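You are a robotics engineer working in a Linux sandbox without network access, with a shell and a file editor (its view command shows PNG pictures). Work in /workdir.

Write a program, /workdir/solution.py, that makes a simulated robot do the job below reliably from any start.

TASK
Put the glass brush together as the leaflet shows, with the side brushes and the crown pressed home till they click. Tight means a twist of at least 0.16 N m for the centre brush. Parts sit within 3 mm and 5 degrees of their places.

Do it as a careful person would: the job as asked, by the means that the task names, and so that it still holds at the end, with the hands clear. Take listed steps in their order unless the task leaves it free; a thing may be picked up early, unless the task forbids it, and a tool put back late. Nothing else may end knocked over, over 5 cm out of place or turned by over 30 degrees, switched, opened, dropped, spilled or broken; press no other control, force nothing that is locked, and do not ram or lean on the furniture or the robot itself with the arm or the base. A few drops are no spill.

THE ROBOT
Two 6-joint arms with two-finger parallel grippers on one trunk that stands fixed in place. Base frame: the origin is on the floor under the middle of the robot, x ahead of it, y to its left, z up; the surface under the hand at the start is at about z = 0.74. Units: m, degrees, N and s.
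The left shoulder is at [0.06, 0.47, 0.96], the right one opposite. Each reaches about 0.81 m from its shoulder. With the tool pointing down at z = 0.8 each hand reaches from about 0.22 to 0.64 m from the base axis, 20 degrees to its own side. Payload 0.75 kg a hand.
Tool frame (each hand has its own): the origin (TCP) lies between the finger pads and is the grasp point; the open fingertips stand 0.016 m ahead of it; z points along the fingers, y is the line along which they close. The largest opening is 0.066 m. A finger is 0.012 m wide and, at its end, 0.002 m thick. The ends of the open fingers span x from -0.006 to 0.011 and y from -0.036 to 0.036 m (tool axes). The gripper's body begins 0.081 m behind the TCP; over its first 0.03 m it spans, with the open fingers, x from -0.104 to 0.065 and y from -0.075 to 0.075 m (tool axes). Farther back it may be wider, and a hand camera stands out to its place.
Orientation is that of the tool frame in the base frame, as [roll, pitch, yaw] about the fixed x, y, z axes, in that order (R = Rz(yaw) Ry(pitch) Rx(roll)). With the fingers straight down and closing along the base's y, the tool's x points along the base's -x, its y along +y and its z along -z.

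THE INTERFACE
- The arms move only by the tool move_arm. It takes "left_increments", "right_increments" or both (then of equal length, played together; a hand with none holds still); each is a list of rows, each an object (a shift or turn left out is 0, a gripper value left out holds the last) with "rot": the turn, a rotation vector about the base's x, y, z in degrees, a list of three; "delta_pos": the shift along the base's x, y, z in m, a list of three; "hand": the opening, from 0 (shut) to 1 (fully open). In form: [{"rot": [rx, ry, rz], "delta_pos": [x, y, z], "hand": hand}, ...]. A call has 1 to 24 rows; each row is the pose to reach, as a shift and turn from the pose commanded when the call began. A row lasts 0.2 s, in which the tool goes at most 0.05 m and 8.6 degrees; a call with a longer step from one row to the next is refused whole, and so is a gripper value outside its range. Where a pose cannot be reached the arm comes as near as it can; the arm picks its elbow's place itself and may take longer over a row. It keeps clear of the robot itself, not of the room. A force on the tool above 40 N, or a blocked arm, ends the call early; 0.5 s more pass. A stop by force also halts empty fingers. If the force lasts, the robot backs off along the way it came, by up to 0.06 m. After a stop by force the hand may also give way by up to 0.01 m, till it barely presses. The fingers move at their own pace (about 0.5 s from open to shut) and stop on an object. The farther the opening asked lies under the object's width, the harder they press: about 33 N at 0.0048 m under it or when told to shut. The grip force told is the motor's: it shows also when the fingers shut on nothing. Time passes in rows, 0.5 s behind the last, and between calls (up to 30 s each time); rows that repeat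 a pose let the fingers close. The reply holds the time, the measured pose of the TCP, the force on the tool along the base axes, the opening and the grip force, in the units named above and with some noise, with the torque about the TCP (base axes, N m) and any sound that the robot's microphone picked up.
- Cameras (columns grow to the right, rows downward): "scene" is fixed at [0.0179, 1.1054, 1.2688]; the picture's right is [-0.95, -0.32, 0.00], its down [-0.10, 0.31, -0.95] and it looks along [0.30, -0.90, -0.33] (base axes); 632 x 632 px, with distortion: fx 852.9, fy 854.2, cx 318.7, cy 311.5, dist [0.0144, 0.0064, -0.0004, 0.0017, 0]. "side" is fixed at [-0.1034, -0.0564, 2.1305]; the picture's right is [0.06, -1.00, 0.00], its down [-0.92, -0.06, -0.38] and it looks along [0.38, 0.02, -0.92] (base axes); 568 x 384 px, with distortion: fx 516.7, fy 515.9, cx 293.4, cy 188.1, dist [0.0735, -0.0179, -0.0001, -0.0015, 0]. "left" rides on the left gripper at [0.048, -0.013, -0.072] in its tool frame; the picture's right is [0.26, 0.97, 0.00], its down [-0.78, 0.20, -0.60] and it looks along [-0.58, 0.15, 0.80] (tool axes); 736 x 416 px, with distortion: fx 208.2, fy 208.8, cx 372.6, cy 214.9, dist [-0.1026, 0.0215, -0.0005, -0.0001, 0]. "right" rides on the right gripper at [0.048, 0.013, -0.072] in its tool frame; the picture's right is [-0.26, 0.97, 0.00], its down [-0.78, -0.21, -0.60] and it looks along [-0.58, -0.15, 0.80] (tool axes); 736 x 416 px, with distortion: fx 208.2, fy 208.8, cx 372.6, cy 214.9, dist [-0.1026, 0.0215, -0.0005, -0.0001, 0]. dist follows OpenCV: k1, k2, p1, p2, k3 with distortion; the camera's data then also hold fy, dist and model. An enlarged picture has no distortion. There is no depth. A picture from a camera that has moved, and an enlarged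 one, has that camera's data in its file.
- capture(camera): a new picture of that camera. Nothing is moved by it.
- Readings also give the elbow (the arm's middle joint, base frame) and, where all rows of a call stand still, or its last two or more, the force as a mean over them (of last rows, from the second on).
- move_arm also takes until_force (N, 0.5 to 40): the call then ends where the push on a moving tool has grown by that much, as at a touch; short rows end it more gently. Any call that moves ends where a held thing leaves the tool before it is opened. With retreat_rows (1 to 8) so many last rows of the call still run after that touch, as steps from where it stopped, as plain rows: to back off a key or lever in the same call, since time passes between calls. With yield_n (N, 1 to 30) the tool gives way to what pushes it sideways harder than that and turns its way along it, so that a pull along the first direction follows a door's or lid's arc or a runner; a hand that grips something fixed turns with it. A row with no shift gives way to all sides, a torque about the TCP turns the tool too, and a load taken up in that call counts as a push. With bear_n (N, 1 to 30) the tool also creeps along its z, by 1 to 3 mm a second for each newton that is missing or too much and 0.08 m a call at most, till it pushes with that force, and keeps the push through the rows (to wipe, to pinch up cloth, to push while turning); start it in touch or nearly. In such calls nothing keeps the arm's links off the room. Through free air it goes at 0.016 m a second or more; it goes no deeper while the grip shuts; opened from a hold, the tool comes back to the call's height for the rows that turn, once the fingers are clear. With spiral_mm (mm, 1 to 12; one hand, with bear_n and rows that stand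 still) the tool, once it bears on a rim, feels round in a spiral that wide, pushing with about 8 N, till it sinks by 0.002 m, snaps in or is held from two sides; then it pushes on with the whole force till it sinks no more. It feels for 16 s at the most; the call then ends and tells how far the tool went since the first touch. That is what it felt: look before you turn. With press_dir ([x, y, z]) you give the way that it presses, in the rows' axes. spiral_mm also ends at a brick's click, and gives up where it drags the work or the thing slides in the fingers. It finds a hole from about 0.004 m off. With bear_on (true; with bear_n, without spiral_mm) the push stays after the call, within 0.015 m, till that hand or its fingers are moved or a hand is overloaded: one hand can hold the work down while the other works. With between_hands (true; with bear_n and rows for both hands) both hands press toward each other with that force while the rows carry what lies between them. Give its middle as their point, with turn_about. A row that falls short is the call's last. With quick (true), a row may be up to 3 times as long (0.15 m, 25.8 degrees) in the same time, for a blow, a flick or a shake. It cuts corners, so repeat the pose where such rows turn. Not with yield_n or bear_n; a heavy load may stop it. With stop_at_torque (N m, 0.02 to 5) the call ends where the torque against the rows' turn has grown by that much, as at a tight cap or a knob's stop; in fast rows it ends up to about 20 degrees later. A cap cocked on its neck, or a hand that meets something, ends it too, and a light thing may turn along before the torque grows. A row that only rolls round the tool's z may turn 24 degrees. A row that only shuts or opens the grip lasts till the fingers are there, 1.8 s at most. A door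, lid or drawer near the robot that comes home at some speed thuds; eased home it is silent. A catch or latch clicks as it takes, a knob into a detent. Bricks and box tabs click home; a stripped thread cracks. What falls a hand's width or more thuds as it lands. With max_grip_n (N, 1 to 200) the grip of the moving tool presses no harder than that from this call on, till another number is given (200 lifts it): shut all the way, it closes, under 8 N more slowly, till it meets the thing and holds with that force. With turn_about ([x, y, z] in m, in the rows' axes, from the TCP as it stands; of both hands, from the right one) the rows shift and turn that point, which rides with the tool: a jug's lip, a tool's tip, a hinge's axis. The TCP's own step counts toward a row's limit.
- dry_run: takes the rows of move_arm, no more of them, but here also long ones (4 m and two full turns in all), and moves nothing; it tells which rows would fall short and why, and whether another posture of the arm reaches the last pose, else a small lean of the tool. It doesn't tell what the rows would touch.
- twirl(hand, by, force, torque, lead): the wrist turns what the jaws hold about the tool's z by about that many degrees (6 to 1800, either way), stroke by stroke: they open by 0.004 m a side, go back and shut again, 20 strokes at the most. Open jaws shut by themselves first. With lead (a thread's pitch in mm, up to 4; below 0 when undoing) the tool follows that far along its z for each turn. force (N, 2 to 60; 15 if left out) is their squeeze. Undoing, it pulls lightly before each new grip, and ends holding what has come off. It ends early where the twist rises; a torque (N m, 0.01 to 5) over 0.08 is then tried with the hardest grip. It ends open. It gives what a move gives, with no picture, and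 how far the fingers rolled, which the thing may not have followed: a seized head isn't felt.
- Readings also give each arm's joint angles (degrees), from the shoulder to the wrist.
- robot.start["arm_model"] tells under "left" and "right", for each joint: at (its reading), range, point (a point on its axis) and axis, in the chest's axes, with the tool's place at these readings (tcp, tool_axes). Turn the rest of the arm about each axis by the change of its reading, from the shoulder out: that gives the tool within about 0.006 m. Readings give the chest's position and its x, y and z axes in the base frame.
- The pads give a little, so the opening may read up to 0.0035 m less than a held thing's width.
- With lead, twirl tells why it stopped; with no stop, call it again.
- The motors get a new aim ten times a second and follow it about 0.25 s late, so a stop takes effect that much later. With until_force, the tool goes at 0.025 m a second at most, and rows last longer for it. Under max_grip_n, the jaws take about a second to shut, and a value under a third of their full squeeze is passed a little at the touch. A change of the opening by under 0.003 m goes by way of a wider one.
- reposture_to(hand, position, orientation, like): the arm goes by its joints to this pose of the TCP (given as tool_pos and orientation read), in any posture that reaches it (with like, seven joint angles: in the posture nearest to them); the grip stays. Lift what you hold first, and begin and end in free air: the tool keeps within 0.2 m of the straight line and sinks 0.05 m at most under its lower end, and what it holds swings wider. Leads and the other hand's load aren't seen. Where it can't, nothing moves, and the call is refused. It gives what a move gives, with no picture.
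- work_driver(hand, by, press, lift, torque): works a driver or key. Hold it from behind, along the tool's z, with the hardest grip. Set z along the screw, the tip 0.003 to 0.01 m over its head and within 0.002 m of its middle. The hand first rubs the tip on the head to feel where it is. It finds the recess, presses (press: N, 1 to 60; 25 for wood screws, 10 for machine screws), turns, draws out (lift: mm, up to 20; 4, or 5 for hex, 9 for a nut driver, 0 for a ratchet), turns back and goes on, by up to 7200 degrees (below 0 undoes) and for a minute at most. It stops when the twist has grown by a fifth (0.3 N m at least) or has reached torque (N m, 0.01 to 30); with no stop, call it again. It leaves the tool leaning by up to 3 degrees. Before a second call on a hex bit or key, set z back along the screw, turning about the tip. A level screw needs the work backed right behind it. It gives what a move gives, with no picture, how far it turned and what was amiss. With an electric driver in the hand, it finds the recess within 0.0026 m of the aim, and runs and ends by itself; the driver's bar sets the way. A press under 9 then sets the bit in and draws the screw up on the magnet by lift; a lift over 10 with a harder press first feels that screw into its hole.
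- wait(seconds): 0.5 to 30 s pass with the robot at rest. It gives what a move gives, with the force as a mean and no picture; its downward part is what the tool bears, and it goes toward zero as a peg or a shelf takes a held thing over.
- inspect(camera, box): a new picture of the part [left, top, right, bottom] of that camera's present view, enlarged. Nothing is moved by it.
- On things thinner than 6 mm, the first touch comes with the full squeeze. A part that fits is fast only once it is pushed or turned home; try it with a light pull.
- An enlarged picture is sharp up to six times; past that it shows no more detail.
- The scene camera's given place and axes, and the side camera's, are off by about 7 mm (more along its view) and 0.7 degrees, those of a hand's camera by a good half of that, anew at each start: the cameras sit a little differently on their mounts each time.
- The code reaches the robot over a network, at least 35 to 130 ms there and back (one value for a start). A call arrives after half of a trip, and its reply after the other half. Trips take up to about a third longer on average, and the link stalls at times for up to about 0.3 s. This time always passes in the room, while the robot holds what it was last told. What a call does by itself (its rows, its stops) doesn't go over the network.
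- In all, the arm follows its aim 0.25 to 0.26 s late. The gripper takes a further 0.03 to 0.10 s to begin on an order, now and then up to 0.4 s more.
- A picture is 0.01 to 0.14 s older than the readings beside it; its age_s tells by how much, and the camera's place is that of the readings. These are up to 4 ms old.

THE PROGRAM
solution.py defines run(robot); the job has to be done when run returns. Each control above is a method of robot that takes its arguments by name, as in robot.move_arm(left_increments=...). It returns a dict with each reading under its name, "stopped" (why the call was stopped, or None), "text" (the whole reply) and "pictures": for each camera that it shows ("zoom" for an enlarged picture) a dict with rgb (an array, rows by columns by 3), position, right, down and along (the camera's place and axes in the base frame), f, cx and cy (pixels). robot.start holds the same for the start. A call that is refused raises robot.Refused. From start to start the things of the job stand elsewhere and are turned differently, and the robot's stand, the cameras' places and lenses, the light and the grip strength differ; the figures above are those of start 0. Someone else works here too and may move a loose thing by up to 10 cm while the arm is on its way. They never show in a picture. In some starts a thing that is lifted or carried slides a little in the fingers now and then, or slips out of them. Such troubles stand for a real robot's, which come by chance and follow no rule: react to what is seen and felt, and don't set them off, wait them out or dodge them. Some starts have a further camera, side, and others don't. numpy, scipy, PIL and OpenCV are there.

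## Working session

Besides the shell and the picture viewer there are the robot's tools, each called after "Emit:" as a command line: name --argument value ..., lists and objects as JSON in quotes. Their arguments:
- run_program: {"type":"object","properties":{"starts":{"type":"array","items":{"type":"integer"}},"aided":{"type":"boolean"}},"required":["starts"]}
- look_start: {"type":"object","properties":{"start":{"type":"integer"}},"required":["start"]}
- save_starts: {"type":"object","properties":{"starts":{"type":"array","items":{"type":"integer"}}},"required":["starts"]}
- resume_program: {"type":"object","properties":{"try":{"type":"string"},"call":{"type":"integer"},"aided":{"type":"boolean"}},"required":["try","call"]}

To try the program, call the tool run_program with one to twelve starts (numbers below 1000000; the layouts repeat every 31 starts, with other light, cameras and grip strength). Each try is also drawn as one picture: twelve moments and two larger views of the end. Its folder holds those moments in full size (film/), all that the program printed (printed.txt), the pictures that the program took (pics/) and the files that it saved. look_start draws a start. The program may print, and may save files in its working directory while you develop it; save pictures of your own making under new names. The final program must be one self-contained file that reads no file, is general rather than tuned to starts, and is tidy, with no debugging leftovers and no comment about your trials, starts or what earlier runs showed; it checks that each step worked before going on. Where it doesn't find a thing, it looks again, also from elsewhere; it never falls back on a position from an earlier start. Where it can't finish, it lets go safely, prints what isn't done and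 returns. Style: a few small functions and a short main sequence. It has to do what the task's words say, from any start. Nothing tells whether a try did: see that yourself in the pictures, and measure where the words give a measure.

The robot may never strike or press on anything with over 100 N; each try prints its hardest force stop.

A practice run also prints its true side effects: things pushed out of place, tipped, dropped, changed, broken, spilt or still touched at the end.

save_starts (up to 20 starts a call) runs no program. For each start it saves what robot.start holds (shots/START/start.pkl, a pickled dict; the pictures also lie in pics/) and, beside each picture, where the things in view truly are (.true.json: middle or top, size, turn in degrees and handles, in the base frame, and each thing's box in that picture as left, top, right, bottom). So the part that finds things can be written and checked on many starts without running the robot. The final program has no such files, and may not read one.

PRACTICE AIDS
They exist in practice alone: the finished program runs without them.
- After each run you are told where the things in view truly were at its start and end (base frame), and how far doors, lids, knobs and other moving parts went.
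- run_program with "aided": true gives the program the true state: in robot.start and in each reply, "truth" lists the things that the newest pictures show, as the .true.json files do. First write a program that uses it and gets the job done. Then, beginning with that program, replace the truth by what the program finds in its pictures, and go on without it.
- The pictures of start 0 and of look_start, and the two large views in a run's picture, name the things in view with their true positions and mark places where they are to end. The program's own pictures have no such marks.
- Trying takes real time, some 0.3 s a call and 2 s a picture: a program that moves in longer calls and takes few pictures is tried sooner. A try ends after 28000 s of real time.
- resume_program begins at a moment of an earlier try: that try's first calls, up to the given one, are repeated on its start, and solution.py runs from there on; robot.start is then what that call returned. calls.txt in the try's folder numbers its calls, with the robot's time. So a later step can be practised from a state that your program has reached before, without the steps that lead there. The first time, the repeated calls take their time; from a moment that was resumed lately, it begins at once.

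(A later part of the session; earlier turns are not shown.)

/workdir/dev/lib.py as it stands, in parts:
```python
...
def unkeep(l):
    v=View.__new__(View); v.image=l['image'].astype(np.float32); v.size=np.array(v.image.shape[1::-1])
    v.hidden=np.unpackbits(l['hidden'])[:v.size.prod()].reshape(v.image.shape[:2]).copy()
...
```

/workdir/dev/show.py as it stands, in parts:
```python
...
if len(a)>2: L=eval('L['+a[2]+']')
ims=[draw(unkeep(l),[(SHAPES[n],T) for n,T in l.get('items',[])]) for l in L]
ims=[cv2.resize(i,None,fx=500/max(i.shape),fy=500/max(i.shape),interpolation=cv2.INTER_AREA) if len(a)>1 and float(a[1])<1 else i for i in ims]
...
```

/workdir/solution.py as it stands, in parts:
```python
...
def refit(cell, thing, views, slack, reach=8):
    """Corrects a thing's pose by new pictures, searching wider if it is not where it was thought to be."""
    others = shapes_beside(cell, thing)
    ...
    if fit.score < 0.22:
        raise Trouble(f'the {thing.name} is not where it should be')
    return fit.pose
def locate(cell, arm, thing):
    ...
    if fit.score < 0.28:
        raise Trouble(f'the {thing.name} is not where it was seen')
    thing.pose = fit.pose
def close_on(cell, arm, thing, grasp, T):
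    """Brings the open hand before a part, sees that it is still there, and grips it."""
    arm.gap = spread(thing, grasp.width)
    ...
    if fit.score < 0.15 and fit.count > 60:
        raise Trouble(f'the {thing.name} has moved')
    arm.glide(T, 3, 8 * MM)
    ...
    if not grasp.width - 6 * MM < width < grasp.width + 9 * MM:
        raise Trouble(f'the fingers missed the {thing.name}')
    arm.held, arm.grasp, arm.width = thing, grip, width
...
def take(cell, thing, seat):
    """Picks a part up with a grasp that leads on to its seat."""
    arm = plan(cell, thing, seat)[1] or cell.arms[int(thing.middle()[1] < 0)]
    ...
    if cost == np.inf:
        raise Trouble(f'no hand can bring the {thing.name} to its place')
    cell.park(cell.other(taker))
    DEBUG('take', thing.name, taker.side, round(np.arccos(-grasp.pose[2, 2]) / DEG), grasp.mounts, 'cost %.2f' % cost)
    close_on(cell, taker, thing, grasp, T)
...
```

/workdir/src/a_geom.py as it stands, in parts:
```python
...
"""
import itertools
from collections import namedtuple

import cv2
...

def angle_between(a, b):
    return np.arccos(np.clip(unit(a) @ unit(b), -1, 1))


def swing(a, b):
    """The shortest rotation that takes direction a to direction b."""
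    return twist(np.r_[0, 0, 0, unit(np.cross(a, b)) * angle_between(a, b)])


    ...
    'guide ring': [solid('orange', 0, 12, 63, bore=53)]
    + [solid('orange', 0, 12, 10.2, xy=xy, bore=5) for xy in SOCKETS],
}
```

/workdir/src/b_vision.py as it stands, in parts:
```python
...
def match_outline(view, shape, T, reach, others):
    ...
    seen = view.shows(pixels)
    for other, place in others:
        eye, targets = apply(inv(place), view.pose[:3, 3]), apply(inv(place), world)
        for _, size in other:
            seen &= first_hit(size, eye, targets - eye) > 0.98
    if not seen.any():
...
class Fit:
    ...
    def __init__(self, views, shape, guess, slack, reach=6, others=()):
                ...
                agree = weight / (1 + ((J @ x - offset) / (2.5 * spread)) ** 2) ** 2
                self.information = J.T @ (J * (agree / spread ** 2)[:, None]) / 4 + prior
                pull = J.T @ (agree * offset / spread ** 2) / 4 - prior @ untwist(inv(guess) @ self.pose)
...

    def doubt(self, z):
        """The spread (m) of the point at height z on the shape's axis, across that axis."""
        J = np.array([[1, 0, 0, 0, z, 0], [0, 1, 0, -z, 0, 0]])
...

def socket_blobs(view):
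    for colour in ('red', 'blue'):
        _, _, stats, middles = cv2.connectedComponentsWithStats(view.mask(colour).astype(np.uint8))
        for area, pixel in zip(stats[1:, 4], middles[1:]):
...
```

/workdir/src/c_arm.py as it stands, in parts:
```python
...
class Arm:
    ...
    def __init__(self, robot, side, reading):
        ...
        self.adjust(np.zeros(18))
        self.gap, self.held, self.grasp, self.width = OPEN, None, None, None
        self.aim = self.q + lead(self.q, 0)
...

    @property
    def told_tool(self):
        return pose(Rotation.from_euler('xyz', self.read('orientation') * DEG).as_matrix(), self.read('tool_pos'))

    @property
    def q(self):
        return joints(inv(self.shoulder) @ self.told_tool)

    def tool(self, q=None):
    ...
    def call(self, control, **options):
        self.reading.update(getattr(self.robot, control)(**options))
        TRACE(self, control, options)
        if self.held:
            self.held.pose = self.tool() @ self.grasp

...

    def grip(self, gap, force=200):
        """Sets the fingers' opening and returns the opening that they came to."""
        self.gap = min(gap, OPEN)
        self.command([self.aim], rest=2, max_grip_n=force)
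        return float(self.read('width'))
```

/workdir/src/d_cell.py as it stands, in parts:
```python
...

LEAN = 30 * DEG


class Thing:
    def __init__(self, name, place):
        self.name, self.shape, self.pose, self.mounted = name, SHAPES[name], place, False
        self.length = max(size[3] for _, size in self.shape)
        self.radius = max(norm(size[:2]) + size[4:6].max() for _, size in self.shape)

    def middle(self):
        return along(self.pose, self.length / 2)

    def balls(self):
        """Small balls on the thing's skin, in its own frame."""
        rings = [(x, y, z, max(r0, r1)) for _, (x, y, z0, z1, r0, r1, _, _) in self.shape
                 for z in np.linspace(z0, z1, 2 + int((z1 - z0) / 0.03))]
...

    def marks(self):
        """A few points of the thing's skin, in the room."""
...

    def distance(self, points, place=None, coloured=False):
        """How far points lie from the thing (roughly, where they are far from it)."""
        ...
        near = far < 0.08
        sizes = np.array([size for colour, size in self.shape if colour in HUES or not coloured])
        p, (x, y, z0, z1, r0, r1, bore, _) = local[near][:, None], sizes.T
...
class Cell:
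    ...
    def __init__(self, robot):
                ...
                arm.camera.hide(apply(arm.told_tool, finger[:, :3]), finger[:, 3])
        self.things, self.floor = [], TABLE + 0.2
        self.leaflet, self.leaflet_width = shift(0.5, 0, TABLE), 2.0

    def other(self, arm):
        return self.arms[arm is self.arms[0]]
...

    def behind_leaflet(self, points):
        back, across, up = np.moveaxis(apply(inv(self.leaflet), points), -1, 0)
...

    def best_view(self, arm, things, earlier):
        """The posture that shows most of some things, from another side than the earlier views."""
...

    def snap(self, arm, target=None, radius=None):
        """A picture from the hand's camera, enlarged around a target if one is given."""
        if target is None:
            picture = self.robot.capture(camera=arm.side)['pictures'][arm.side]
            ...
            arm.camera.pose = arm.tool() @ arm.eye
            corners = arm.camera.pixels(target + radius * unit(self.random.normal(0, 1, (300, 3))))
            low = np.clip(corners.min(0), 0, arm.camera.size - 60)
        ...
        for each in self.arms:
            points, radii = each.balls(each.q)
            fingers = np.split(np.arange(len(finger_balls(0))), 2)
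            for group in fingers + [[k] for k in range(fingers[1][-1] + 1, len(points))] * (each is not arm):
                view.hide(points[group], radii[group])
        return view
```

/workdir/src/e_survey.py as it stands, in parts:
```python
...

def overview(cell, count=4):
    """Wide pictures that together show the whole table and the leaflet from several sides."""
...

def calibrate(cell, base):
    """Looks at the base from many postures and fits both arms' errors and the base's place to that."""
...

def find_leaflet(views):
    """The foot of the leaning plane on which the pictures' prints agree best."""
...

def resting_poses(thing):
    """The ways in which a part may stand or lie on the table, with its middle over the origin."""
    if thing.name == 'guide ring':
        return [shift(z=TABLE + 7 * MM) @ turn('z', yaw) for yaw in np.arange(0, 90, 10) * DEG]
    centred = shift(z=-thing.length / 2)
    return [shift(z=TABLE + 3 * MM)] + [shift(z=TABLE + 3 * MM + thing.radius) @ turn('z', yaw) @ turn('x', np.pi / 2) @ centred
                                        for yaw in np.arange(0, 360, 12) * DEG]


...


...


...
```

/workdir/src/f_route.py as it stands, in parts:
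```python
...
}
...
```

View /tmp/a.png

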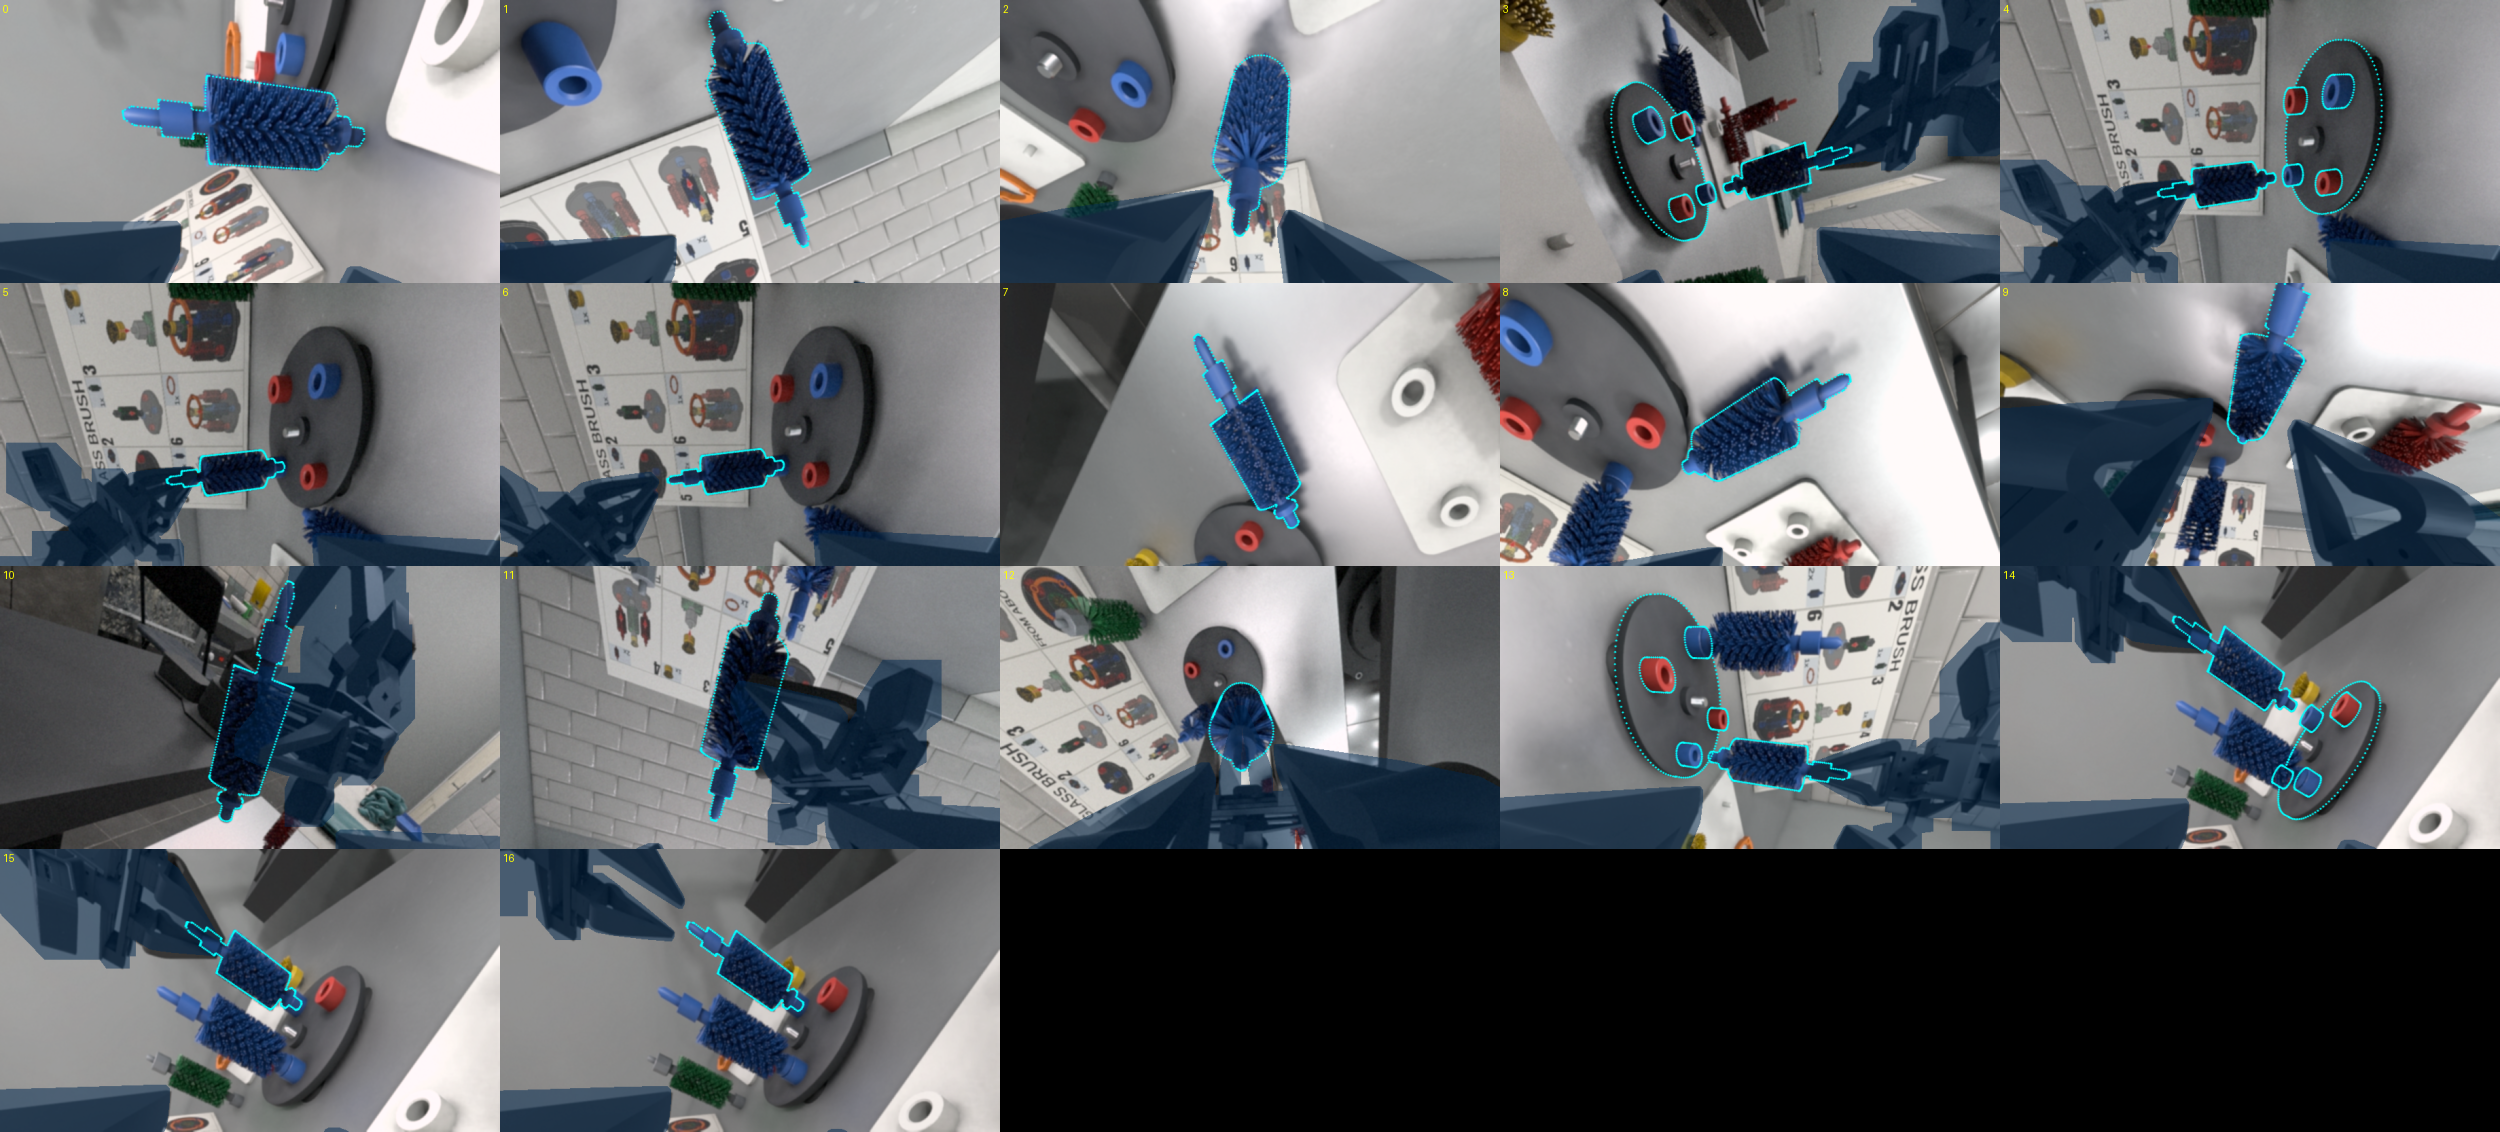

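```bash
cd /workdir; python3 - <<'EOF'
import re
def sub(f,*pairs):
    s=open(f).read()
    for a,b in pairs:
        assert a in s,(f,a)
        s=s.replace(a,b)
    open(f,'w').write(s)
def cut(f,a,b,new):
    s=open(f).read(); i=s.index(a); j=s.index(b,i) if b else len(s)
    open(f,'w').write(s[:i]+new+s[j:])
sub('src/a_geom.py',('''def angle_between(a, b):
    return np.arccos(np.clip(unit(a) @ unit(b), -1, 1))


def swing(a, b):
    """The shortest rotation that takes direction a to direction b."""
    return twist(np.r_[0, 0, 0, unit(np.cross(a, b)) * angle_between(a, b)])
''','''def levelled(T):
    """The nearest pose that stands flat on the table."""
    return shift(*T[:2, 3], TABLE) @ turn('z', np.arctan2(T[1, 0], T[0, 0]))


def nearest(poses, T):
    return poses[norm(poses - T, axis=(1, 2)).argmin()]
'''))
sub('src/b_vision.py',("seen &= first_hit(size, eye, targets - eye) > 0.98","seen &= first_hit(size, eye, targets - eye) > 0.995"),
 ("    for other, place in others:\n        eye, targets = apply(inv(place), view.pose[:3, 3]), apply(inv(place), world)\n        for _, size in other:","    for other in others:\n        eye, targets = apply(inv(other.pose), view.pose[:3, 3]), apply(inv(other.pose), world)\n        for _, size in other.shape:"))
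cut('src/b_vision.py','\n    def doubt(self','\n\ndef socket_blobs','')
sub('src/b_vision.py',("self.information","information"))
sub('src/c_arm.py',("self.gap, self.held, self.grasp, self.width = OPEN, None, None, None","self.gap, self.held, self.grasp, self.width, self.clicked = OPEN, None, None, None, False"),
 ("        TRACE(self, control, options)\n","        TRACE(self, control, options)\n        self.clicked |= bool(re.search('heard:.*(snap|click)', self.reading['text']))\n"),
 ('''    def grip(self, gap, force=200):''','''    def ease(self):
        """Stops pressing on whatever the tool touches."""
        self.command([self.q + lead(self.q, 0)], rest=1)

    def grip(self, gap):'''),("rest=2, max_grip_n=force)","rest=2)"))
sub('src/a_geom.py',("import itertools\n","import itertools\nimport re\n"))
cut('src/d_cell.py','class Thing:','    def middle','''class Thing:
    def __init__(self, name, place, shape=None):
        self.name, self.shape, self.pose = name, shape or SHAPES[name], place
        self.length = max(size[3] for _, size in self.shape)
        self.radius = max(norm(size[:2]) + size[4:6].max() for _, size in self.shape)

    def joined(self, part, seat):
        """This thing with a part on it at a seat (x, y, z)."""
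        offset = np.r_[seat, seat[2], 0, 0, 0, 0]
        return Thing(self.name, self.pose, self.shape + [(colour, size + offset) for colour, size in part.shape])

''')
cut('src/d_cell.py','    def marks(self)','    def distance','''    def marks(self, near=None):
        """A few points of the thing's skin in the room, if wished only those near a point."""
        points = apply(self.pose, self.balls()[:, :3])
        if near is not None:
            points = points[norm(points - near, axis=1) < 0.12]
        return points[np.linspace(0, len(points) - 1, 12).astype(int)]

''')
sub('src/d_cell.py',("place=None, coloured=False):","place=None, colour=None):"),("for colour, size in self.shape if colour in HUES or not coloured])","for own, size in self.shape if colour in (None, own)])"),
 ("        self.things, self.floor = [], TABLE + 0.2\n","        self.base, self.loose, self.floor = None, [], HIGH\n"),
 ("LEAN = 30 * DEG\n","LEAN = 30 * DEG\nLOW, HIGH = TABLE + 0.015, TABLE + 0.2\n"),
 ("    def other(self, arm):","    @property\n    def things(self):\n        return [self.base] * bool(self.base) + self.loose\n\n    def beside(self, thing):\n        return [other for other in self.things if other is not thing]\n\n    def other(self, arm):"),
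 ("behind_leaflet","from_leaflet"))
cut('src/d_cell.py','    def best_view(self','    def snap(self','''    def best_view(self, arm, thing, points, earlier):
        """The posture that shows most of some points at a thing, from another side than the earlier views."""
        middle, radius = bounds(points)
        q = self.viewpoints(arm, middle, (0.13 + 0.8 * radius, 0.25 + 0.8 * radius), 8000)
        if not len(q):
            raise Trouble(f'the {arm.side} hand cannot look at the {thing.name}')
        eyes = arm.tool(q) @ arm.eye
        arm.camera.pose = np.eye(4)
        seen = arm.camera.shows(arm.camera.pixels(apply(inv(eyes), points)))
        sight = points + np.linspace(0.08, 0.6, 8)[:, None, None, None] * (eyes[:, None, :3, 3] - points)
        for other in self.things:
            seen &= (other is thing) | (other.distance(sight).min(0) > 2 * MM)
        middles, radii = self.other(arm).balls(self.other(arm).q)
        seen &= (cdist(sight.reshape(-1, 3), middles[::2]) > 1.2 * radii[::2]).all(1).reshape(8, len(q), -1).all(0)
        rays = eyes[:, :3, 3] - middle
        alike = [abs(unit(rays) @ unit(view.pose[:3, 3] - middle)) for view in earlier]
        alike.append(abs(unit(rays) @ thing.pose[:3, 2]) * (1 if thing.length > thing.radius else 0.8))
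        effort = 0.08 * norm(q - arm.q, axis=1) + 2 * norm(rays, axis=1)
        return q[np.argmax(2 * seen.mean(1) - np.max(alike, 0) ** 3 - effort)]

    def look(self, arm, thing, also=()):
        """Two enlarged pictures of a thing, and of further points, from different sides."""
        points, views = np.vstack([thing.marks(), *also]), []
        for _ in range(2):
            self.travel(arm, self.best_view(arm, thing, points, views))
            views.append(self.snap(arm, points))
        return views

''')
sub('src/d_cell.py',('''    def snap(self, arm, target=None, radius=None):
        """A picture from the hand's camera, enlarged around a target if one is given."""
        if target is None:''','''    def snap(self, arm, points=None):
        """A picture from the hand's camera, enlarged around some points if they are given."""
        if points is None:'''),
 ("arm.camera.pixels(target + radius * unit(self.random.normal(0, 1, (300, 3))))","arm.camera.pixels(np.repeat(points, 30, 0) + 0.04 * unit(self.random.normal(0, 1, (30 * len(points), 3))))"),
 ("points, radii = each.balls(each.q)","middles, radii = each.balls(each.q)"),("len(points))] * (each is not arm)","len(middles))] * (each is not arm)"),("view.hide(points[group]","view.hide(middles[group]"))

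sub('src/e_survey.py',("behind_leaflet","from_leaflet"),("def overview(cell, count=4):","def overview(cell, count):"))
cut('src/e_survey.py','def calibrate(cell','def find_leaflet','''def sightings(cell, arm, count):
    """The base as one hand's camera sees it from so many different postures."""
    visited, sights, weights = [], [], (2, 2, 2, 1.5, 1.5, 0.7)
    while len(sights) < count:
        if len(visited) > len(sights) + 5:
            raise Trouble('the base is not seen well enough')
        options = cell.viewpoints(arm, cell.base.middle(), (0.24, 0.42))
        options = options[arm.tool(options)[:, 2, 2] < -0.5]
        novelty = cdist(options * weights, np.array(visited or [arm.q]) * weights).min(1)
        visited.append(options[np.argmax(novelty * bool(visited) - 0.25 * norm(options - arm.q, axis=1))])
        cell.travel(arm, visited[-1])
        view = cell.snap(arm, apply(cell.base.pose @ shift(z=0.02), grid([-0.07, 0.07], [-0.07, 0.07], [0]).reshape(-1, 3)))
        arm.told_eye = inv(arm.told_tool) @ view.told
        fit = find_base(view)
        if fit:
            sights.append((arm, view.told, inv(view.pose) @ fit.pose))
    cell.park(arm)
    return sights


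def calibrate(cell):
    """Finds the base, and fits both arms' errors and the base's place to many looks at it."""
    for arm in cell.arms:
        cell.park(arm)
    fits = [fit for fit in map(find_base, overview(cell, 1)) if fit] or [fit for fit in map(find_base, overview(cell, 4)) if fit]
    if not fits:
        raise Trouble('the base is not found')
    rough = levelled(max(fits, key=lambda fit: fit.score * fit.support).pose)
    cell.base = Thing('base', rough)
    sights = [sight for k, count in ((0, 8), (1, 9), (0, 1)) for sight in sightings(cell, cell.arms[k], count)]
    sizes = np.tile(np.repeat([1 * DEG, 3 * DEG, 5 * MM, 0.4 * DEG, 4 * MM, 0.4 * DEG], 3), 2)
    noise = np.array([0.4 * MM, 0.4 * MM, 0.6 * MM, 0.1 * DEG, 0.1 * DEG, 0.1 * DEG])

    def misfit(x):
        for arm, errors in zip(cell.arms, np.split(x[:36] * sizes, 2)):
            arm.adjust(errors)
        cell.base.pose = rough @ shift(*x[36:38] * MM) @ turn('z', x[38] * DEG)
        gaps = [inv(arm.camera_pose(told) @ seen) @ cell.base.pose for arm, told, seen in sights]
        return np.r_[np.ravel([untwist(T @ turn('z', np.pi * (T[0, 0] < 0))) / noise for T in gaps]), x[:36]]

    x = least_squares(misfit, least_squares(misfit, np.zeros(39)).x, loss='soft_l1', f_scale=2).x
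    left = abs(misfit(x)[:-36]).reshape(-1, 6)
    DEBUG('calib', np.sqrt((left ** 2).mean(0)), 'max', left.max(0), 'last', left[-1, :2], 'x', abs(x[:36]).max().round(1))
    if np.median(left) > 1.5 or left[:, :2].max() > 8 or abs(x[:36]).max() > 5:
        misfit(np.zeros(39))
        raise Trouble('the looks at the base do not agree')


''')
cut('src/e_survey.py','def resting_poses',None,'''def resting_poses(thing):
    """The ways in which a thing may stand, lie or lean on the table, with its middle over the origin."""
    yaws = turn('z', np.arange(0, 360, 10) * DEG)
    if thing.name == 'base':
        return shift(z=TABLE) @ yaws
    if thing.name == 'guide ring':
        return shift(z=TABLE + 7 * MM) @ yaws[:9]
    lying = [shift(z=TABLE + max(3 * MM + thing.radius, 6 * MM + np.sin(rise) * thing.length / 2)) @ yaws
             @ turn('x', np.pi / 2 - rise) @ shift(z=-thing.length / 2) for rise in (0, 20 * DEG, 42 * DEG)]
    return np.vstack([[shift(z=TABLE + 3 * MM)], *lying])


def fit_resting(cell, thing, views, guess):
    """Fits a thing that is not held: plumb if it stands, and either way round if it lies."""
    if thing.name == 'base':
        tries, slack = [levelled(guess)], (8, 8, 1, 0.2, 0.2, 10)
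    elif thing.name == 'guide ring':
        tries, slack = [guess @ turn('z', yaw * DEG) for yaw in (0, 12, -12)], (8, 8, 8, 8, 8, 10)
    elif guess[2, 2] > 0.97:
        tries, slack = [shift(*guess[:3, 3])], (8, 8, 8, 0.2, 0.2, 1)
    else:
        tries, slack = [guess, guess @ shift(z=thing.length) @ turn('x', np.pi)], (8, 8, 8, 8, 8, 1)
    return max((Fit(views, thing.shape, T, slack, 10, cell.beside(thing)) for T in tries), key=lambda fit: fit.score)


def likely_poses(cell, views, thing):
    """Yields the poses in which a thing's colours are best met in the pictures, place by place."""
    step, low = 6 * MM, TABLE + 6 * MM
    space = grid(np.arange(0.1, 0.8, step), np.arange(-0.75, 0.6, step), np.arange(low, 0.92, step))
    taken = np.any([cell.from_leaflet(space) < 5 * MM] + [other.distance(space) < 5 * MM for other in cell.beside(thing)], 0)
    bulk = grid(*[np.arange(-0.078, 0.079, step)] * 2, np.arange(0.004, min(thing.length, 0.17), step)).reshape(-1, 3)
    poses, scores = resting_poses(thing), []
    for colour in {colour for colour, _ in thing.shape} & set(HUES):
        core = bulk[thing.distance(bulk, np.eye(4), colour) < -2 * MM]
        if len(core):
            evidence = np.where(taken, -0.3, colour_evidence(views, colour, space)).astype(np.float32)
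            core = apply(poses, core[np.linspace(0, len(core) - 1, 60).astype(int)])
            cells = np.rint((core - (0, 0, low)) / step).astype(int).clip(-99, space.shape[2] - 1)
            scores.append([np.mean([np.roll(evidence[:, :, k], (-i, -j), (0, 1)) for i, j, k in each], 0) for each in cells])
    scores = np.mean(scores, 0)
    while scores.max() > 0.05:
        k, i, j = np.unravel_index(scores.argmax(), scores.shape)
        yield shift(*space[i, j, 0, :2]) @ poses[k]
        scores[:, norm(space[:, :, 0, :2] - space[i, j, 0, :2], axis=-1) < 0.04] = -1


def find(cell, views, thing):
    """Seeks a thing where it was last and then all over the table; tells if it was found."""
    last = [] if thing.pose is None else [thing.pose]
    for guess in itertools.chain(last, itertools.islice(likely_poses(cell, views, thing), 4)):
        fit = fit_resting(cell, thing, views, guess)
        DEBUG(' find', thing.name[:6], along(fit.pose, thing.length / 2) / MM, 's%.2f %.0f' % (fit.score, fit.support))
        if fit.score > 0.3 and fit.support > 40 and covered(views, thing, fit.pose):
            thing.pose = fit.pose
            return True
    return False


def covered(views, thing, place):
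    """Tells if the pictures show a thing's colours inside it when it is at a place."""
    colour, size = max((each for each in thing.shape if each[0] in HUES), key=lambda each: each[1][4] * (each[1][3] - each[1][2]))
    x, y, z0, z1, r0, _, bore, _ = size
    ring = apply(turn('z', np.arange(8)), np.array([(r0 + bore) / 2, 0, (z0 + z1) / 2])) + (x, y, 0)
    return colour_evidence(views, colour, apply(place, ring)).mean() > 0


def survey(cell):
    """Finds the leaflet, the base and all parts that are neither held nor mounted, in new pictures."""
    held = [arm.held for arm in cell.arms if arm.held]
    missing = [part for part in cell.parts if part not in held]
    cell.floor, cell.loose, views = HIGH, list(held), []
    for _ in range(3):
        views += overview(cell, 4)
        KEEP(views)
        if cell.leaflet_width > 1:
            cell.leaflet, cell.leaflet_width = find_leaflet(views), 0.48
        if find(cell, views, cell.base):
            for part in sorted(missing, key=lambda part: part.pose is None):
                if find(cell, views, part):
                    cell.loose.append(part)
                    missing.remove(part)
            if not missing:
                break
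    cell.floor = LOW
''')
sub('src/d_cell.py',("        self.base, self.loose, self.floor = None, [], HIGH\n","        self.parts = [Thing(step.name, None) for step in STEPS]\n        self.base, self.loose, self.floor = None, [], HIGH\n"))
sub('src/a_geom.py',("""    + [solid('orange', 0, 12, 10.2, xy=xy, bore=5) for xy in SOCKETS],
}
""","""    + [solid('orange', 0, 12, 10.2, xy=xy, bore=5) for xy in SOCKETS],
}

# The leaflet's order: the part, its seat on the base, how far above it the part engages, and if it clicks.
Step = namedtuple('Step', 'name seat entry clicks')
SCREWED_HOME = 30.3 * MM
STEPS = [Step('centre brush', np.array([0, 0, 35]) * MM, 11 * MM, False),
         Step('crown', np.array([0, 0, 192.3]) * MM, 12 * MM, True),
         *[Step(f'{SOCKET_COLOURS[k]} brush', np.array([*SOCKETS[k], 24]) * MM, 16 * MM, True) for k in (0, 2, 1, 3)],
         Step('guide ring', np.array([0, 0, 162]) * MM, 20 * MM, False)]
"""))
sub('src/f_route.py',("(0.25, -0.2, 0.92), (0.45, 0.2, 1.12)","(0.25, -0.2, 0.88), (0.45, 0.2, 1.1)"),("+ 0.2 * places[:, None, 2, 2]","+ (0.2 * places[:, 2, 2] - 0.5 * places[:, 2, 3])[:, None]"),("free > 60 * MM","free > 50 * MM"))
EOF
cat > src/g_work.py <<'EOF'


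# ---------------------------------------------------------------- taking, passing and putting down

def refit(cell, thing, views, slack, reach=8):
    """Corrects a thing's pose by new pictures, searching wider if it is not where it was thought to be."""
    guess = levelled(thing.pose) if thing.name == 'base' else thing.pose
    fits = [Fit(views, thing.shape, guess, slack, reach, cell.beside(thing))]
    while len(fits) < 6 and max(fit.score for fit in fits) < 0.36:
        nudge = cell.random.normal(0, 1.2, 6) * slack * np.repeat([MM, DEG], 3)
        fits.append(Fit(views, thing.shape, guess @ twist(nudge), slack, 1.5 * reach, cell.beside(thing)))
    fit = max(fits, key=lambda fit: fit.score)
    SEEN(thing, views, fit)
    if fit.score < 0.24:
        raise Trouble(f'the {thing.name} is not where it should be')
    thing.pose = fit.pose


def locate(cell, arm, thing):
    cell.park(cell.other(arm))
    views = cell.look(arm, thing)
    fit = fit_resting(cell, thing, views, thing.pose)
    SEEN(thing, views, fit)
    if fit.score < 0.3 or not covered(views, thing, fit.pose):
        raise Trouble(f'the {thing.name} is not where it was seen')
    thing.pose = fit.pose


def close_on(cell, arm, thing, grasp, T):
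    """Brings the open hand before a part, sees that it is still there, and grips it."""
    arm.gap = spread(thing, grasp.width)
    cell.approach(arm, T @ shift(z=-BACK))
    views = [cell.snap(arm, thing.marks())]
    fit = Fit(views, thing.shape, thing.pose, (1, 1, 1, 0.2, 0.2, 0.5), 5, cell.beside(thing))
    SEEN(thing, views, fit)
    if fit.score < 0.22 and fit.count > 40:
        raise Trouble(f'the {thing.name} has moved')
    T, thing.pose = fit.pose @ inv(thing.pose) @ T, fit.pose
    arm.glide(T, 3, 8 * MM)
    grip = inv(arm.tool()) @ thing.pose
    width = arm.grip(0)
    STATE(arm, 'grip', T)
    if not grasp.width - 6 * MM < width < grasp.width + 9 * MM:
        back_off(arm, spread(thing, max(width, grasp.width)))
        raise Trouble(f'the fingers missed the {thing.name}')
    arm.held, arm.grasp, arm.width, arm.mounts = thing, grip, width, grasp.mounts


def back_off(arm, gap):
    arm.held = None
    arm.grip(gap)
    arm.glide(arm.tool() @ shift(z=-BACK), pace=8 * MM)


def let_go(arm):
    arm.ease()
    back_off(arm, spread(arm.held, arm.width) - 2 * MM)


def take(cell, thing, seat):
    """Picks a part up with a grasp that leads on to its seat."""
    locate(cell, plan(cell, thing, seat)[1] or cell.arms[int(thing.middle()[1] < 0)], thing)
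    cost, arm, grasp, T = plan(cell, thing, seat)
    if cost == np.inf:
        raise Trouble(f'no hand can bring the {thing.name} to its place')
    cell.park(cell.other(arm))
    DEBUG('take', thing.name, arm.side, round(np.arccos(-grasp.pose[2, 2]) / DEG), grasp.mounts, 'cost %.2f' % cost)
    close_on(cell, arm, thing, grasp, T)
    arm.glide(shift(z=50 * MM) @ T, pace=8 * MM)
    cell.withdraw(arm)
    return arm


def measure_held(cell, arm, also=()):
    """The free hand looks how a part lies in the other one."""
    views = cell.look(cell.other(arm), arm.held, also)
    refit(cell, arm.held, views, (6, 6, 6, 3, 3, 3))
    arm.grasp = inv(arm.tool()) @ arm.held.pose
    return views


def hand_over(cell, giver, seat):
    thing, taker = giver.held, cell.other(giver)
    grasp = heir(mountings(cell, thing, seat), giver, thing, inv(giver.grasp))[1]
    if not grasp:
        put_down(cell, giver)
        raise Trouble(f'the {taker.side} hand cannot take the {thing.name} over')
    DEBUG('pass', round(np.arccos(-grasp.pose[2, 2]) / DEG))
    giving, taking = meeting(cell, giver, grasp)
    cell.park(taker)
    cell.travel(giver, giving)
    measure_held(cell, giver)
    close_on(cell, taker, thing, grasp, nearest(thing.pose @ spins(thing) @ grasp.pose, taker.tool(taking)))
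    let_go(giver)
    cell.park(giver)
    return taker


def put_down(cell, arm):
    """Sets a held part down on a free spot of the table, lying if the grasp allows it."""
    thing, count = arm.held, 6000
    poses = resting_poses(thing)[:37]
    poses = np.vstack([poses, np.repeat(poses[:1], 12, 0)])[cell.random.integers(len(poses) + 12, size=count)]
    places = poses @ spins(thing)[cell.random.integers(len(spins(thing)), size=count)]
    places[:, :3, 3] += cell.random.uniform((0.28, -0.5, -5 * MM), (0.52, 0.4, -5 * MM), (count, 3))
    points = apply(places, apply(inv(thing.pose), thing.marks()))
    free = np.min([other.distance(points) for other in cell.beside(thing)] + [cell.from_leaflet(points)], axis=(0, 2))
    T = places @ inv(arm.grasp)
    costs = strain(cell, arm, thing, T, spread(thing, arm.width), 50 * MM) + 0.05 / np.maximum(free, 1e-4)
    costs += (places[:, 2, 2] > 0.9) * (thing.length > 0.1)
    if costs.min() > 10:
        raise Trouble(f'no spot to put the {thing.name} down')
    cell.park(cell.other(arm))
    cell.approach(arm, shift(z=40 * MM) @ T[costs.argmin()])
    arm.glide(T[costs.argmin()], pace=4 * MM, learn=0)
    let_go(arm)


# ---------------------------------------------------------------- mounting

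def seat_of(cell, step):
    return cell.base.pose @ shift(*step.seat)


def above_seat(cell, thing, step):
    """How high a part stands over its seat; infinite if it is beside it or askew."""
    T = inv(seat_of(cell, step)) @ thing.pose
    askew = norm(along(T, thing.length / 2)[:2]) > 3.5 * MM or abs(T[2, 2]) < np.cos(4 * DEG)
    return np.inf if askew else along(T, thing.length / 2)[2] - thing.length / 2


def press(arm, T, clicks):
    """Leans on the part from the shoulder, newton by newton, till it is home; tells if it is."""
    for _ in range(10 if clicks else 4):
        if arm.clicked if clicks else arm.tool()[2, 3] < T[2, 3] + 1.5 * MM:
            return True
        if arm.command([arm.aim + np.array([0, norm(chain(arm.q)[2][:2, 3]) * DEG, 0, 0, 0, 0])], rest=2):
            break
        STATE(arm, 'press', T)
    return arm.clicked or arm.tool()[2, 3] < T[2, 3] + (1 if clicks else 6) * MM


def set_in(cell, arm, step):
    """Carries the held part over its seat, lines it up by the other hand's pictures, and sets it home."""
    thing, hover = arm.held, shift(z=step.entry + 18 * MM)
    options = seat_of(cell, step) @ spins(thing) @ inv(arm.grasp)
    costs = strain(cell, arm, thing, options, spread(thing, arm.width), 45 * MM) + winding(arm, options)
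    if costs.min() == np.inf:
        put_down(cell, arm)
        raise Trouble(f'the {thing.name} has to be taken anew')
    cell.park(cell.other(arm))
    cell.approach(arm, hover @ options[costs.argmin()])
    for _ in range(3):
        views = measure_held(cell, arm, [cell.base.marks(seat_of(cell, step)[:3, 3])])
        refit(cell, cell.base, views, (5, 5, 1, 0.2, 0.2, 8))
        T = nearest(seat_of(cell, step) @ spins(thing) @ inv(arm.grasp), arm.tool())
        if leeway(arm.solve(T)) < 0 or not arm.holds():
            break
        arm.glide(shift(z=step.entry + 4 * MM) @ T, 4)
        STATE(arm, 'hover', shift(z=step.entry + 4 * MM) @ T)
        arm.clicked = False
        arm.glide(T, pace=3 * MM, learn=0)
        STATE(arm, 'down', T)
        if arm.tool()[2, 3] < T[2, 3] + step.entry - 4 * MM and press(arm, T, step.clicks):
            return let_go(arm)
        arm.ease()
        arm.glide(hover @ T, pace=4 * MM)
    raise Trouble(f'the {thing.name} does not go in')


def check_seat(cell, thing, step, arm):
    """Looks how high a part that was let go stands over its seat."""
    views = cell.look(arm, thing, [cell.base.marks(thing.middle())])
    refit(cell, cell.base, views, (5, 5, 1, 0.2, 0.2, 8))
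    thing.pose = seat_of(cell, step)
    refit(cell, thing, views, (1, 1, 5, 5, 5, 1) if thing.name == 'guide ring' else (1, 1, 5, 0.7, 0.7, 1), 6)
    DEBUG('  above seat %.1f' % (above_seat(cell, thing, step) / MM))
    return above_seat(cell, thing, step)


def stroke_plan(cell, brush):
    """The arm and the tool's poses, about the brush's foot, of the longest easy clockwise stroke."""
    turns, options = turn('z', np.arange(0, -360, -6) * DEG), []
    for arm, grasp in itertools.product(cell.arms, grasps(150, 29, 6, (0, 10, 20, 30, 45))):
        ways = turns @ grasp.pose @ shift(2 * MM)
        costs = strain(cell, arm, brush, shift(*brush.pose[:3, 3]) @ ways, spread(brush, grasp.width), 0)
        for count in (41, 31, 21, 14, 9):
            worst = np.max([np.roll(costs, -k) for k in range(count)], axis=0)
            options.append((worst.min() + grasp.cost + 9 / count, arm, np.roll(ways, -worst.argmin(), 0)[:count]))
    cost, arm, way = min(options, key=lambda option: option[0])
    if cost == np.inf:
        raise Trouble('no hand can turn the centre brush')
    DEBUG('strokes', arm.side, round(np.arccos(-way[0, 2, 2]) / DEG), len(way))
    return arm, way


def screw_home(cell, brush):
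    """Turns the centre brush stroke by stroke till two strokes running are stopped by its twist."""
    arm, way = stroke_plan(cell, brush)
    height, turned, stops, arm.gap = brush.pose[2, 3] - TABLE, 0, 0, 46 * MM
    cell.park(cell.other(arm))
    cell.approach(arm, shift(*brush.pose[:3, 3]) @ way[0] @ shift(z=-BACK))
    while stops < 2 and turned < 5 * 360:
        seat = np.array([0, 0, max(height - 1.5 * MM * turned / 360, SCREWED_HOME)])
        whole = cell.base.joined(brush, seat)
        views = [cell.snap(arm, cell.base.marks())]
        fit = Fit(views, whole.shape, levelled(whole.pose), (4, 4, 0.3, 0.1, 0.1, 10), 8)
        SEEN(whole, views, fit)
        if fit.score < 0.24:
            raise Trouble('the base has moved')
        cell.base.pose, brush.pose = fit.pose, shift(*apply(fit.pose, seat))
        arm.glide(brush.pose @ way[0], 3, 8 * MM)
        if not 24 * MM < arm.grip(0) < 34 * MM:
            back_off(arm, 46 * MM)
            raise Trouble('the fingers missed the centre brush')
        path = arm.solve(brush.pose @ way)
        stopped = arm.drive(path[1:], 0, stop_at_torque=0.22)
        reached = norm(path - arm.q, axis=1).argmin()
        turned, stops = turned + 6 * reached, stops + 1 if stopped and (stops == 0 or reached < 10) else 0
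        DEBUG('  stroke', 6 * reached, 'M', arm.read('moment').round(2).tolist(), (arm.tool() - brush.pose @ way[reached])[:3, 3] / MM, stopped)
        arm.grip(46 * MM)
        arm.drive(path[reached::-1])
    back_off(arm, 46 * MM)
    return arm, stops == 2


def choose(cell, step):
    """The loose part for a step; of two alike, the one that leaves the easier way for both."""
    parts = [part for part in cell.loose if part.name == step.name]
    if not parts:
        raise Trouble(f'the {step.name} is not found')
    opposite = cell.base.pose @ shift(*step.seat * (-1, -1, 1))
    return min(parts, key=lambda part: -1 if above_seat(cell, part, step) < step.entry or len(parts) == 1 else
               plan(cell, part, seat_of(cell, step))[0]
               + sum(min(plan(cell, other, opposite)[0], 5) for other in parts if other is not part))


def mount(cell, step):
    """Does one step of the leaflet, from whatever state the part is in, and checks it."""
    arm = next((arm for arm in cell.arms if arm.held), None)
    thing, viewer = arm.held if arm else choose(cell, step), cell.arms[1]
    if arm or step.clicks or above_seat(cell, thing, step) > 2.5 * MM:
        arm = arm or take(cell, thing, seat_of(cell, step))
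        if not arm.mounts:
            arm = hand_over(cell, arm, seat_of(cell, step))
        set_in(cell, arm, step)
        viewer = cell.other(arm)
        cell.park(arm)
    if check_seat(cell, thing, step, viewer) > (4 if step.clicks else 2.5) * MM:
        raise Trouble(f'the {thing.name} is not on its seat')
    if thing.name == 'centre brush':
        arm, tight = screw_home(cell, thing)
        step = step._replace(seat=np.array([0, 0, SCREWED_HOME]))
        if check_seat(cell, thing, step, arm) > 2 * MM or not tight:
            raise Trouble('the centre brush is not tight')
    cell.base = cell.base.joined(thing, step.seat)
    cell.loose.remove(thing)
    cell.parts.remove(thing)


# ---------------------------------------------------------------- the job

def regain(cell):
    """After a trouble: sees what the hands still hold, brings them clear and looks the table over."""
    for arm in cell.arms:
        if arm.held and (not arm.holds() or cell.other(arm).held and not arm.mounts):
            back_off(arm, spread(arm.held, arm.width))
    for arm in cell.arms:
        cell.park(arm)
    survey(cell)


def persist(cell, action, recovery, tries):
    for attempt in range(tries):
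        try:
            if attempt:
                recovery(cell)
            return action(cell)
        except (Trouble, cell.robot.Refused) as trouble:
            print(f'Trouble: {trouble}.')
    raise Trouble('giving up')


def retire(cell):
    for arm in cell.arms:
        if arm.held and arm.holds():
            put_down(cell, arm)
    for arm in cell.arms:
        cell.park(arm)


def run(robot):
    cell, steps = Cell(robot), list(STEPS)
    try:
        persist(cell, calibrate, retire, 3)
        persist(cell, survey, retire, 2)
        while steps:
            persist(cell, lambda cell: mount(cell, steps[0]), regain, 6)
            print(f'The {steps.pop(0).name} is mounted.')
    except Trouble:
        print('Not mounted:', ', '.join(step.name for step in steps))
    with contextlib.suppress(Trouble):
        persist(cell, retire, lambda cell: None, 3)
EOF
python3 - <<'EOF'
def sub(f,*pairs):
    s=open(f).read()
    for a,b in pairs:
        assert a in s,(f,a)
        s=s.replace(a,b)
    open(f,'w').write(s)
sub('/workdir/src/a_geom.py',("import itertools\n","import contextlib\nimport itertools\n"))
sub('/workdir/src/c_arm.py',("self.gap, self.held, self.grasp, self.width, self.clicked = OPEN, None, None, None, False","self.gap, self.clicked = OPEN, False\n        self.held = self.grasp = self.width = self.mounts = None"),
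("    def ease(self):","    def holds(self):\n        return self.read('width') > max(0.5 * self.width, 4 * MM)\n\n    def ease(self):"))
sub('/workdir/src/f_route.py',("+ 0.02 * abs(arm.solve(T)[:, [3, 5]]).sum(1)","+ winding(arm, T)"),("def easiest(","def winding(arm, T):\n    \"\"\"A small cost for tool poses that twist the wrist far.\"\"\"\n    return 0.02 * abs(arm.solve(T)[:, [3, 5]]).sum(1)\n\n\ndef easiest("))
EOF
cat >> dev/debug.py <<'EOF'
def KEEP(views):
    for v in views:
        if not hasattr(v, 'kept'): v.kept = len(LOG); keep(v, 'wide', items=[], call=len(CALLS))
def SEEN(thing, views, fit):
    d = untwist(inv(thing.pose) @ fit.pose)
    print(' see', thing.name[:6], len(views), 'mid', (along(fit.pose, thing.length / 2) - thing.middle()) / MM, 'rot', d[3:] / DEG, 's%.2f n%d' % (fit.score, fit.count))
    for v in views:
        if not hasattr(v, 'kept'): v.kept = len(LOG); keep(v, thing.name, items=[], call=len(CALLS))
        LOG[v.kept]['items'].append((thing.shape, fit.pose))
def extra(arm):
    import re
    return ' | '.join(l for l in arm.reading['text'].split('\n') if not re.match(r'\s*(left_|right_|chest|t:|stops so far)', l) and l.strip() and 'joints allow' not in l)[:200]
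def keep(view, tag, **kw):
    LOG.append(dict(tag=tag, jpg=cv2.imencode('.jpg', np.clip(view.image, 0, 255).astype(np.uint8), [cv2.IMWRITE_JPEG_QUALITY, 97, cv2.IMWRITE_JPEG_SAMPLING_FACTOR, cv2.IMWRITE_JPEG_SAMPLING_FACTOR_444])[1], hidden=np.packbits(view.hidden), pose=view.pose, told=view.told, focal=view.focal, centre=view.centre, lens=view.lens, **kw))
EOF
sed -i "s/v.image=l\['image'\].astype(np.float32)/v.image=(l['image'] if 'image' in l else cv2.imdecode(l['jpg'],1)).astype(np.float32)/" dev/lib.py
sed -i "s/\[(SHAPES\[n\],T) for n,T in l.get('items',\[\])\]/l.get('items',[])/" dev/show.py
cat > dev/wrap.py <<'EOF'
import builtins
LINES = []; BRIEF = []
def print(*a):
    s = ' '.join(str(x) for x in a); t = CALLS[-1]['t'] if CALLS else 0
    LINES.append('%4.0f c%d v%d %s' % (t, len(CALLS), len(LOG), s))
    if s.startswith(('Trouble', 'Not m', 'Traceback')): BRIEF.append('%.0f %s' % (t, s[-300:]))
_run, _mount, _survey = run, mount, survey
def checkpoint(cell, tag):
    STATES.append(dict(tag=tag, call=len(CALLS), t=cell.reading['t'], arms=[{k: v for k, v in a.__dict__.items() if k in ('zeros', 'mount', 'eye', 'told_eye', 'aim', 'gap')} for a in cell.arms],
        base=(cell.base.pose, cell.base.shape), loose=[(t.name, t.pose) for t in cell.loose], leaflet=cell.leaflet))
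STATES = []
def mount(cell, step):
    checkpoint(cell, step.name); _mount(cell, step)
def run(robot):
    t0 = time.process_time()
    try: _run(robot)
    except Exception: print(traceback.format_exc())
    open('lines.txt', 'w').write('\n'.join(LINES) + '\n'); SAVE(); pickle.dump(STATES, open('states.pkl', 'wb'))
    builtins.print('mounted', sum('is mounted' in l for l in LINES), 'cpu %.0f' % (time.process_time() - t0), '|', ' '.join(BRIEF)[:600])
EOF
dev/build.sh dev/wrap.py; python3 -m pyflakes solution.py 2>/dev/null | head; cat > dev/p2.py <<'EOF'
from lib import *
import lib
for s in map(int,sys.argv[1:]):
    views=[unkeep(l) for l in pickle.load(open(f'runs/015_start{s}/log.pkl','rb'))]
    cell=Cell(Fake(s)); c=cached(cell,f'runs/015_start{s}/cal.pkl'); cell.base=Thing('base',shift(0.05)@c['base'])
    lib.overview=lambda cell,n:views; lib.KEEP=lambda v:None
    t0=time.time(); survey(cell); print(len(cell.loose),time.time()-t0)
    th=choose(cell,STEPS[2]); b=cell.loose[0]; b.pose=seat_of(cell,STEPS[0]); stroke_plan(cell,b)
EOF
export PYTHONPATH=$PYTHONPATH:dev OMP_NUM_THREADS=1 OPENBLAS_NUM_THREADS=1; (python3 dev/p2.py 0 1 > /tmp/o1 2>&1 &  python3 dev/p2.py 6 7 > /tmp/o2 2>&1; wait); cat /tmp/o1 /tmp/o2
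```

```text
 find base [498.91 -70.98 760.38] s0.05 107
 find base [445.04 -77.52 760.6 ] s0.68 1403
 find centre [ 565.34 -225.36  826.61] s0.39 445
 find crown [ 353.08 -223.92  768.35] s0.38 169
 find red br [412.05 198.77 772.47] s0.48 638
 find red br [366.75 310.2  803.36] s0.35 196
 find blue b [342.25  21.1  763.36] s0.51 597
 find blue b [527.07  62.2  819.34] s0.36 298
 find guide  [ 479.86 -445.59  755.02] s0.71 1206
7 25.299991607666016
strokes right 0 41
 find base [524.37 -49.64 759.78] s0.06 117
 find base [468.61 -54.82 761.27] s0.74 1478
 find centre [ 569.84 -371.66  766.88] s0.44 661
 find crown [ 538.21 -216.61  754.99] s0.41 169
 find red br [530.79 151.77 819.67] s0.49 354
 find red br [334.04 158.02 768.38] s0.45 432
 find blue b [319.84 -69.07 819.4 ] s0.58 569
 find blue b [466.23 326.9  819.8 ] s0.48 265
 find guide  [ 384.15 -472.22  752.92] s0.81 1203
7 24.991398811340332
strokes right 20 21
 find base [508.33  -2.34 759.32] s0.05 91
 find base [452.38  -0.46 760.8 ] s0.74 1373
 find centre [ 559.53 -220.47  826.41] s0.48 553
 find crown [ 615.7  -138.34  753.59] s0.42 189
 find red br [372.34 133.05 818.61] s0.52 382
 find red br [491.48 392.73 813.31] s0.44 238
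 find blue b [446.36 240.08 773.16] s0.48 482
 find blue b [567.51 295.78 818.05] s0.43 369
 find guide  [ 523.47 -342.33  755.02] s0.73 1083
7 25.09038996696472
strokes right 30 21
 find base [ 435.13 -144.46  759.35] s0.03 50
 find base [ 380.52 -149.3   760.85] s0.75 1349
 find centre [ 581.57 -260.61  826.74] s0.43 622
 find crown [ 412.73 -454.59  765.62] s0.33 100
 find red br [565.59 224.39 763.4 ] s0.49 609
 find red br [366.19 114.93 773.67] s0.46 608
 find blue b [566.64  46.64 819.64] s0.50 439
 find blue b [441.27 275.89 819.26] s0.44 364
 find guide  [ 529.29 -471.6   753.71] s0.72 912
7 25.430750131607056
strokes right 0 41
```

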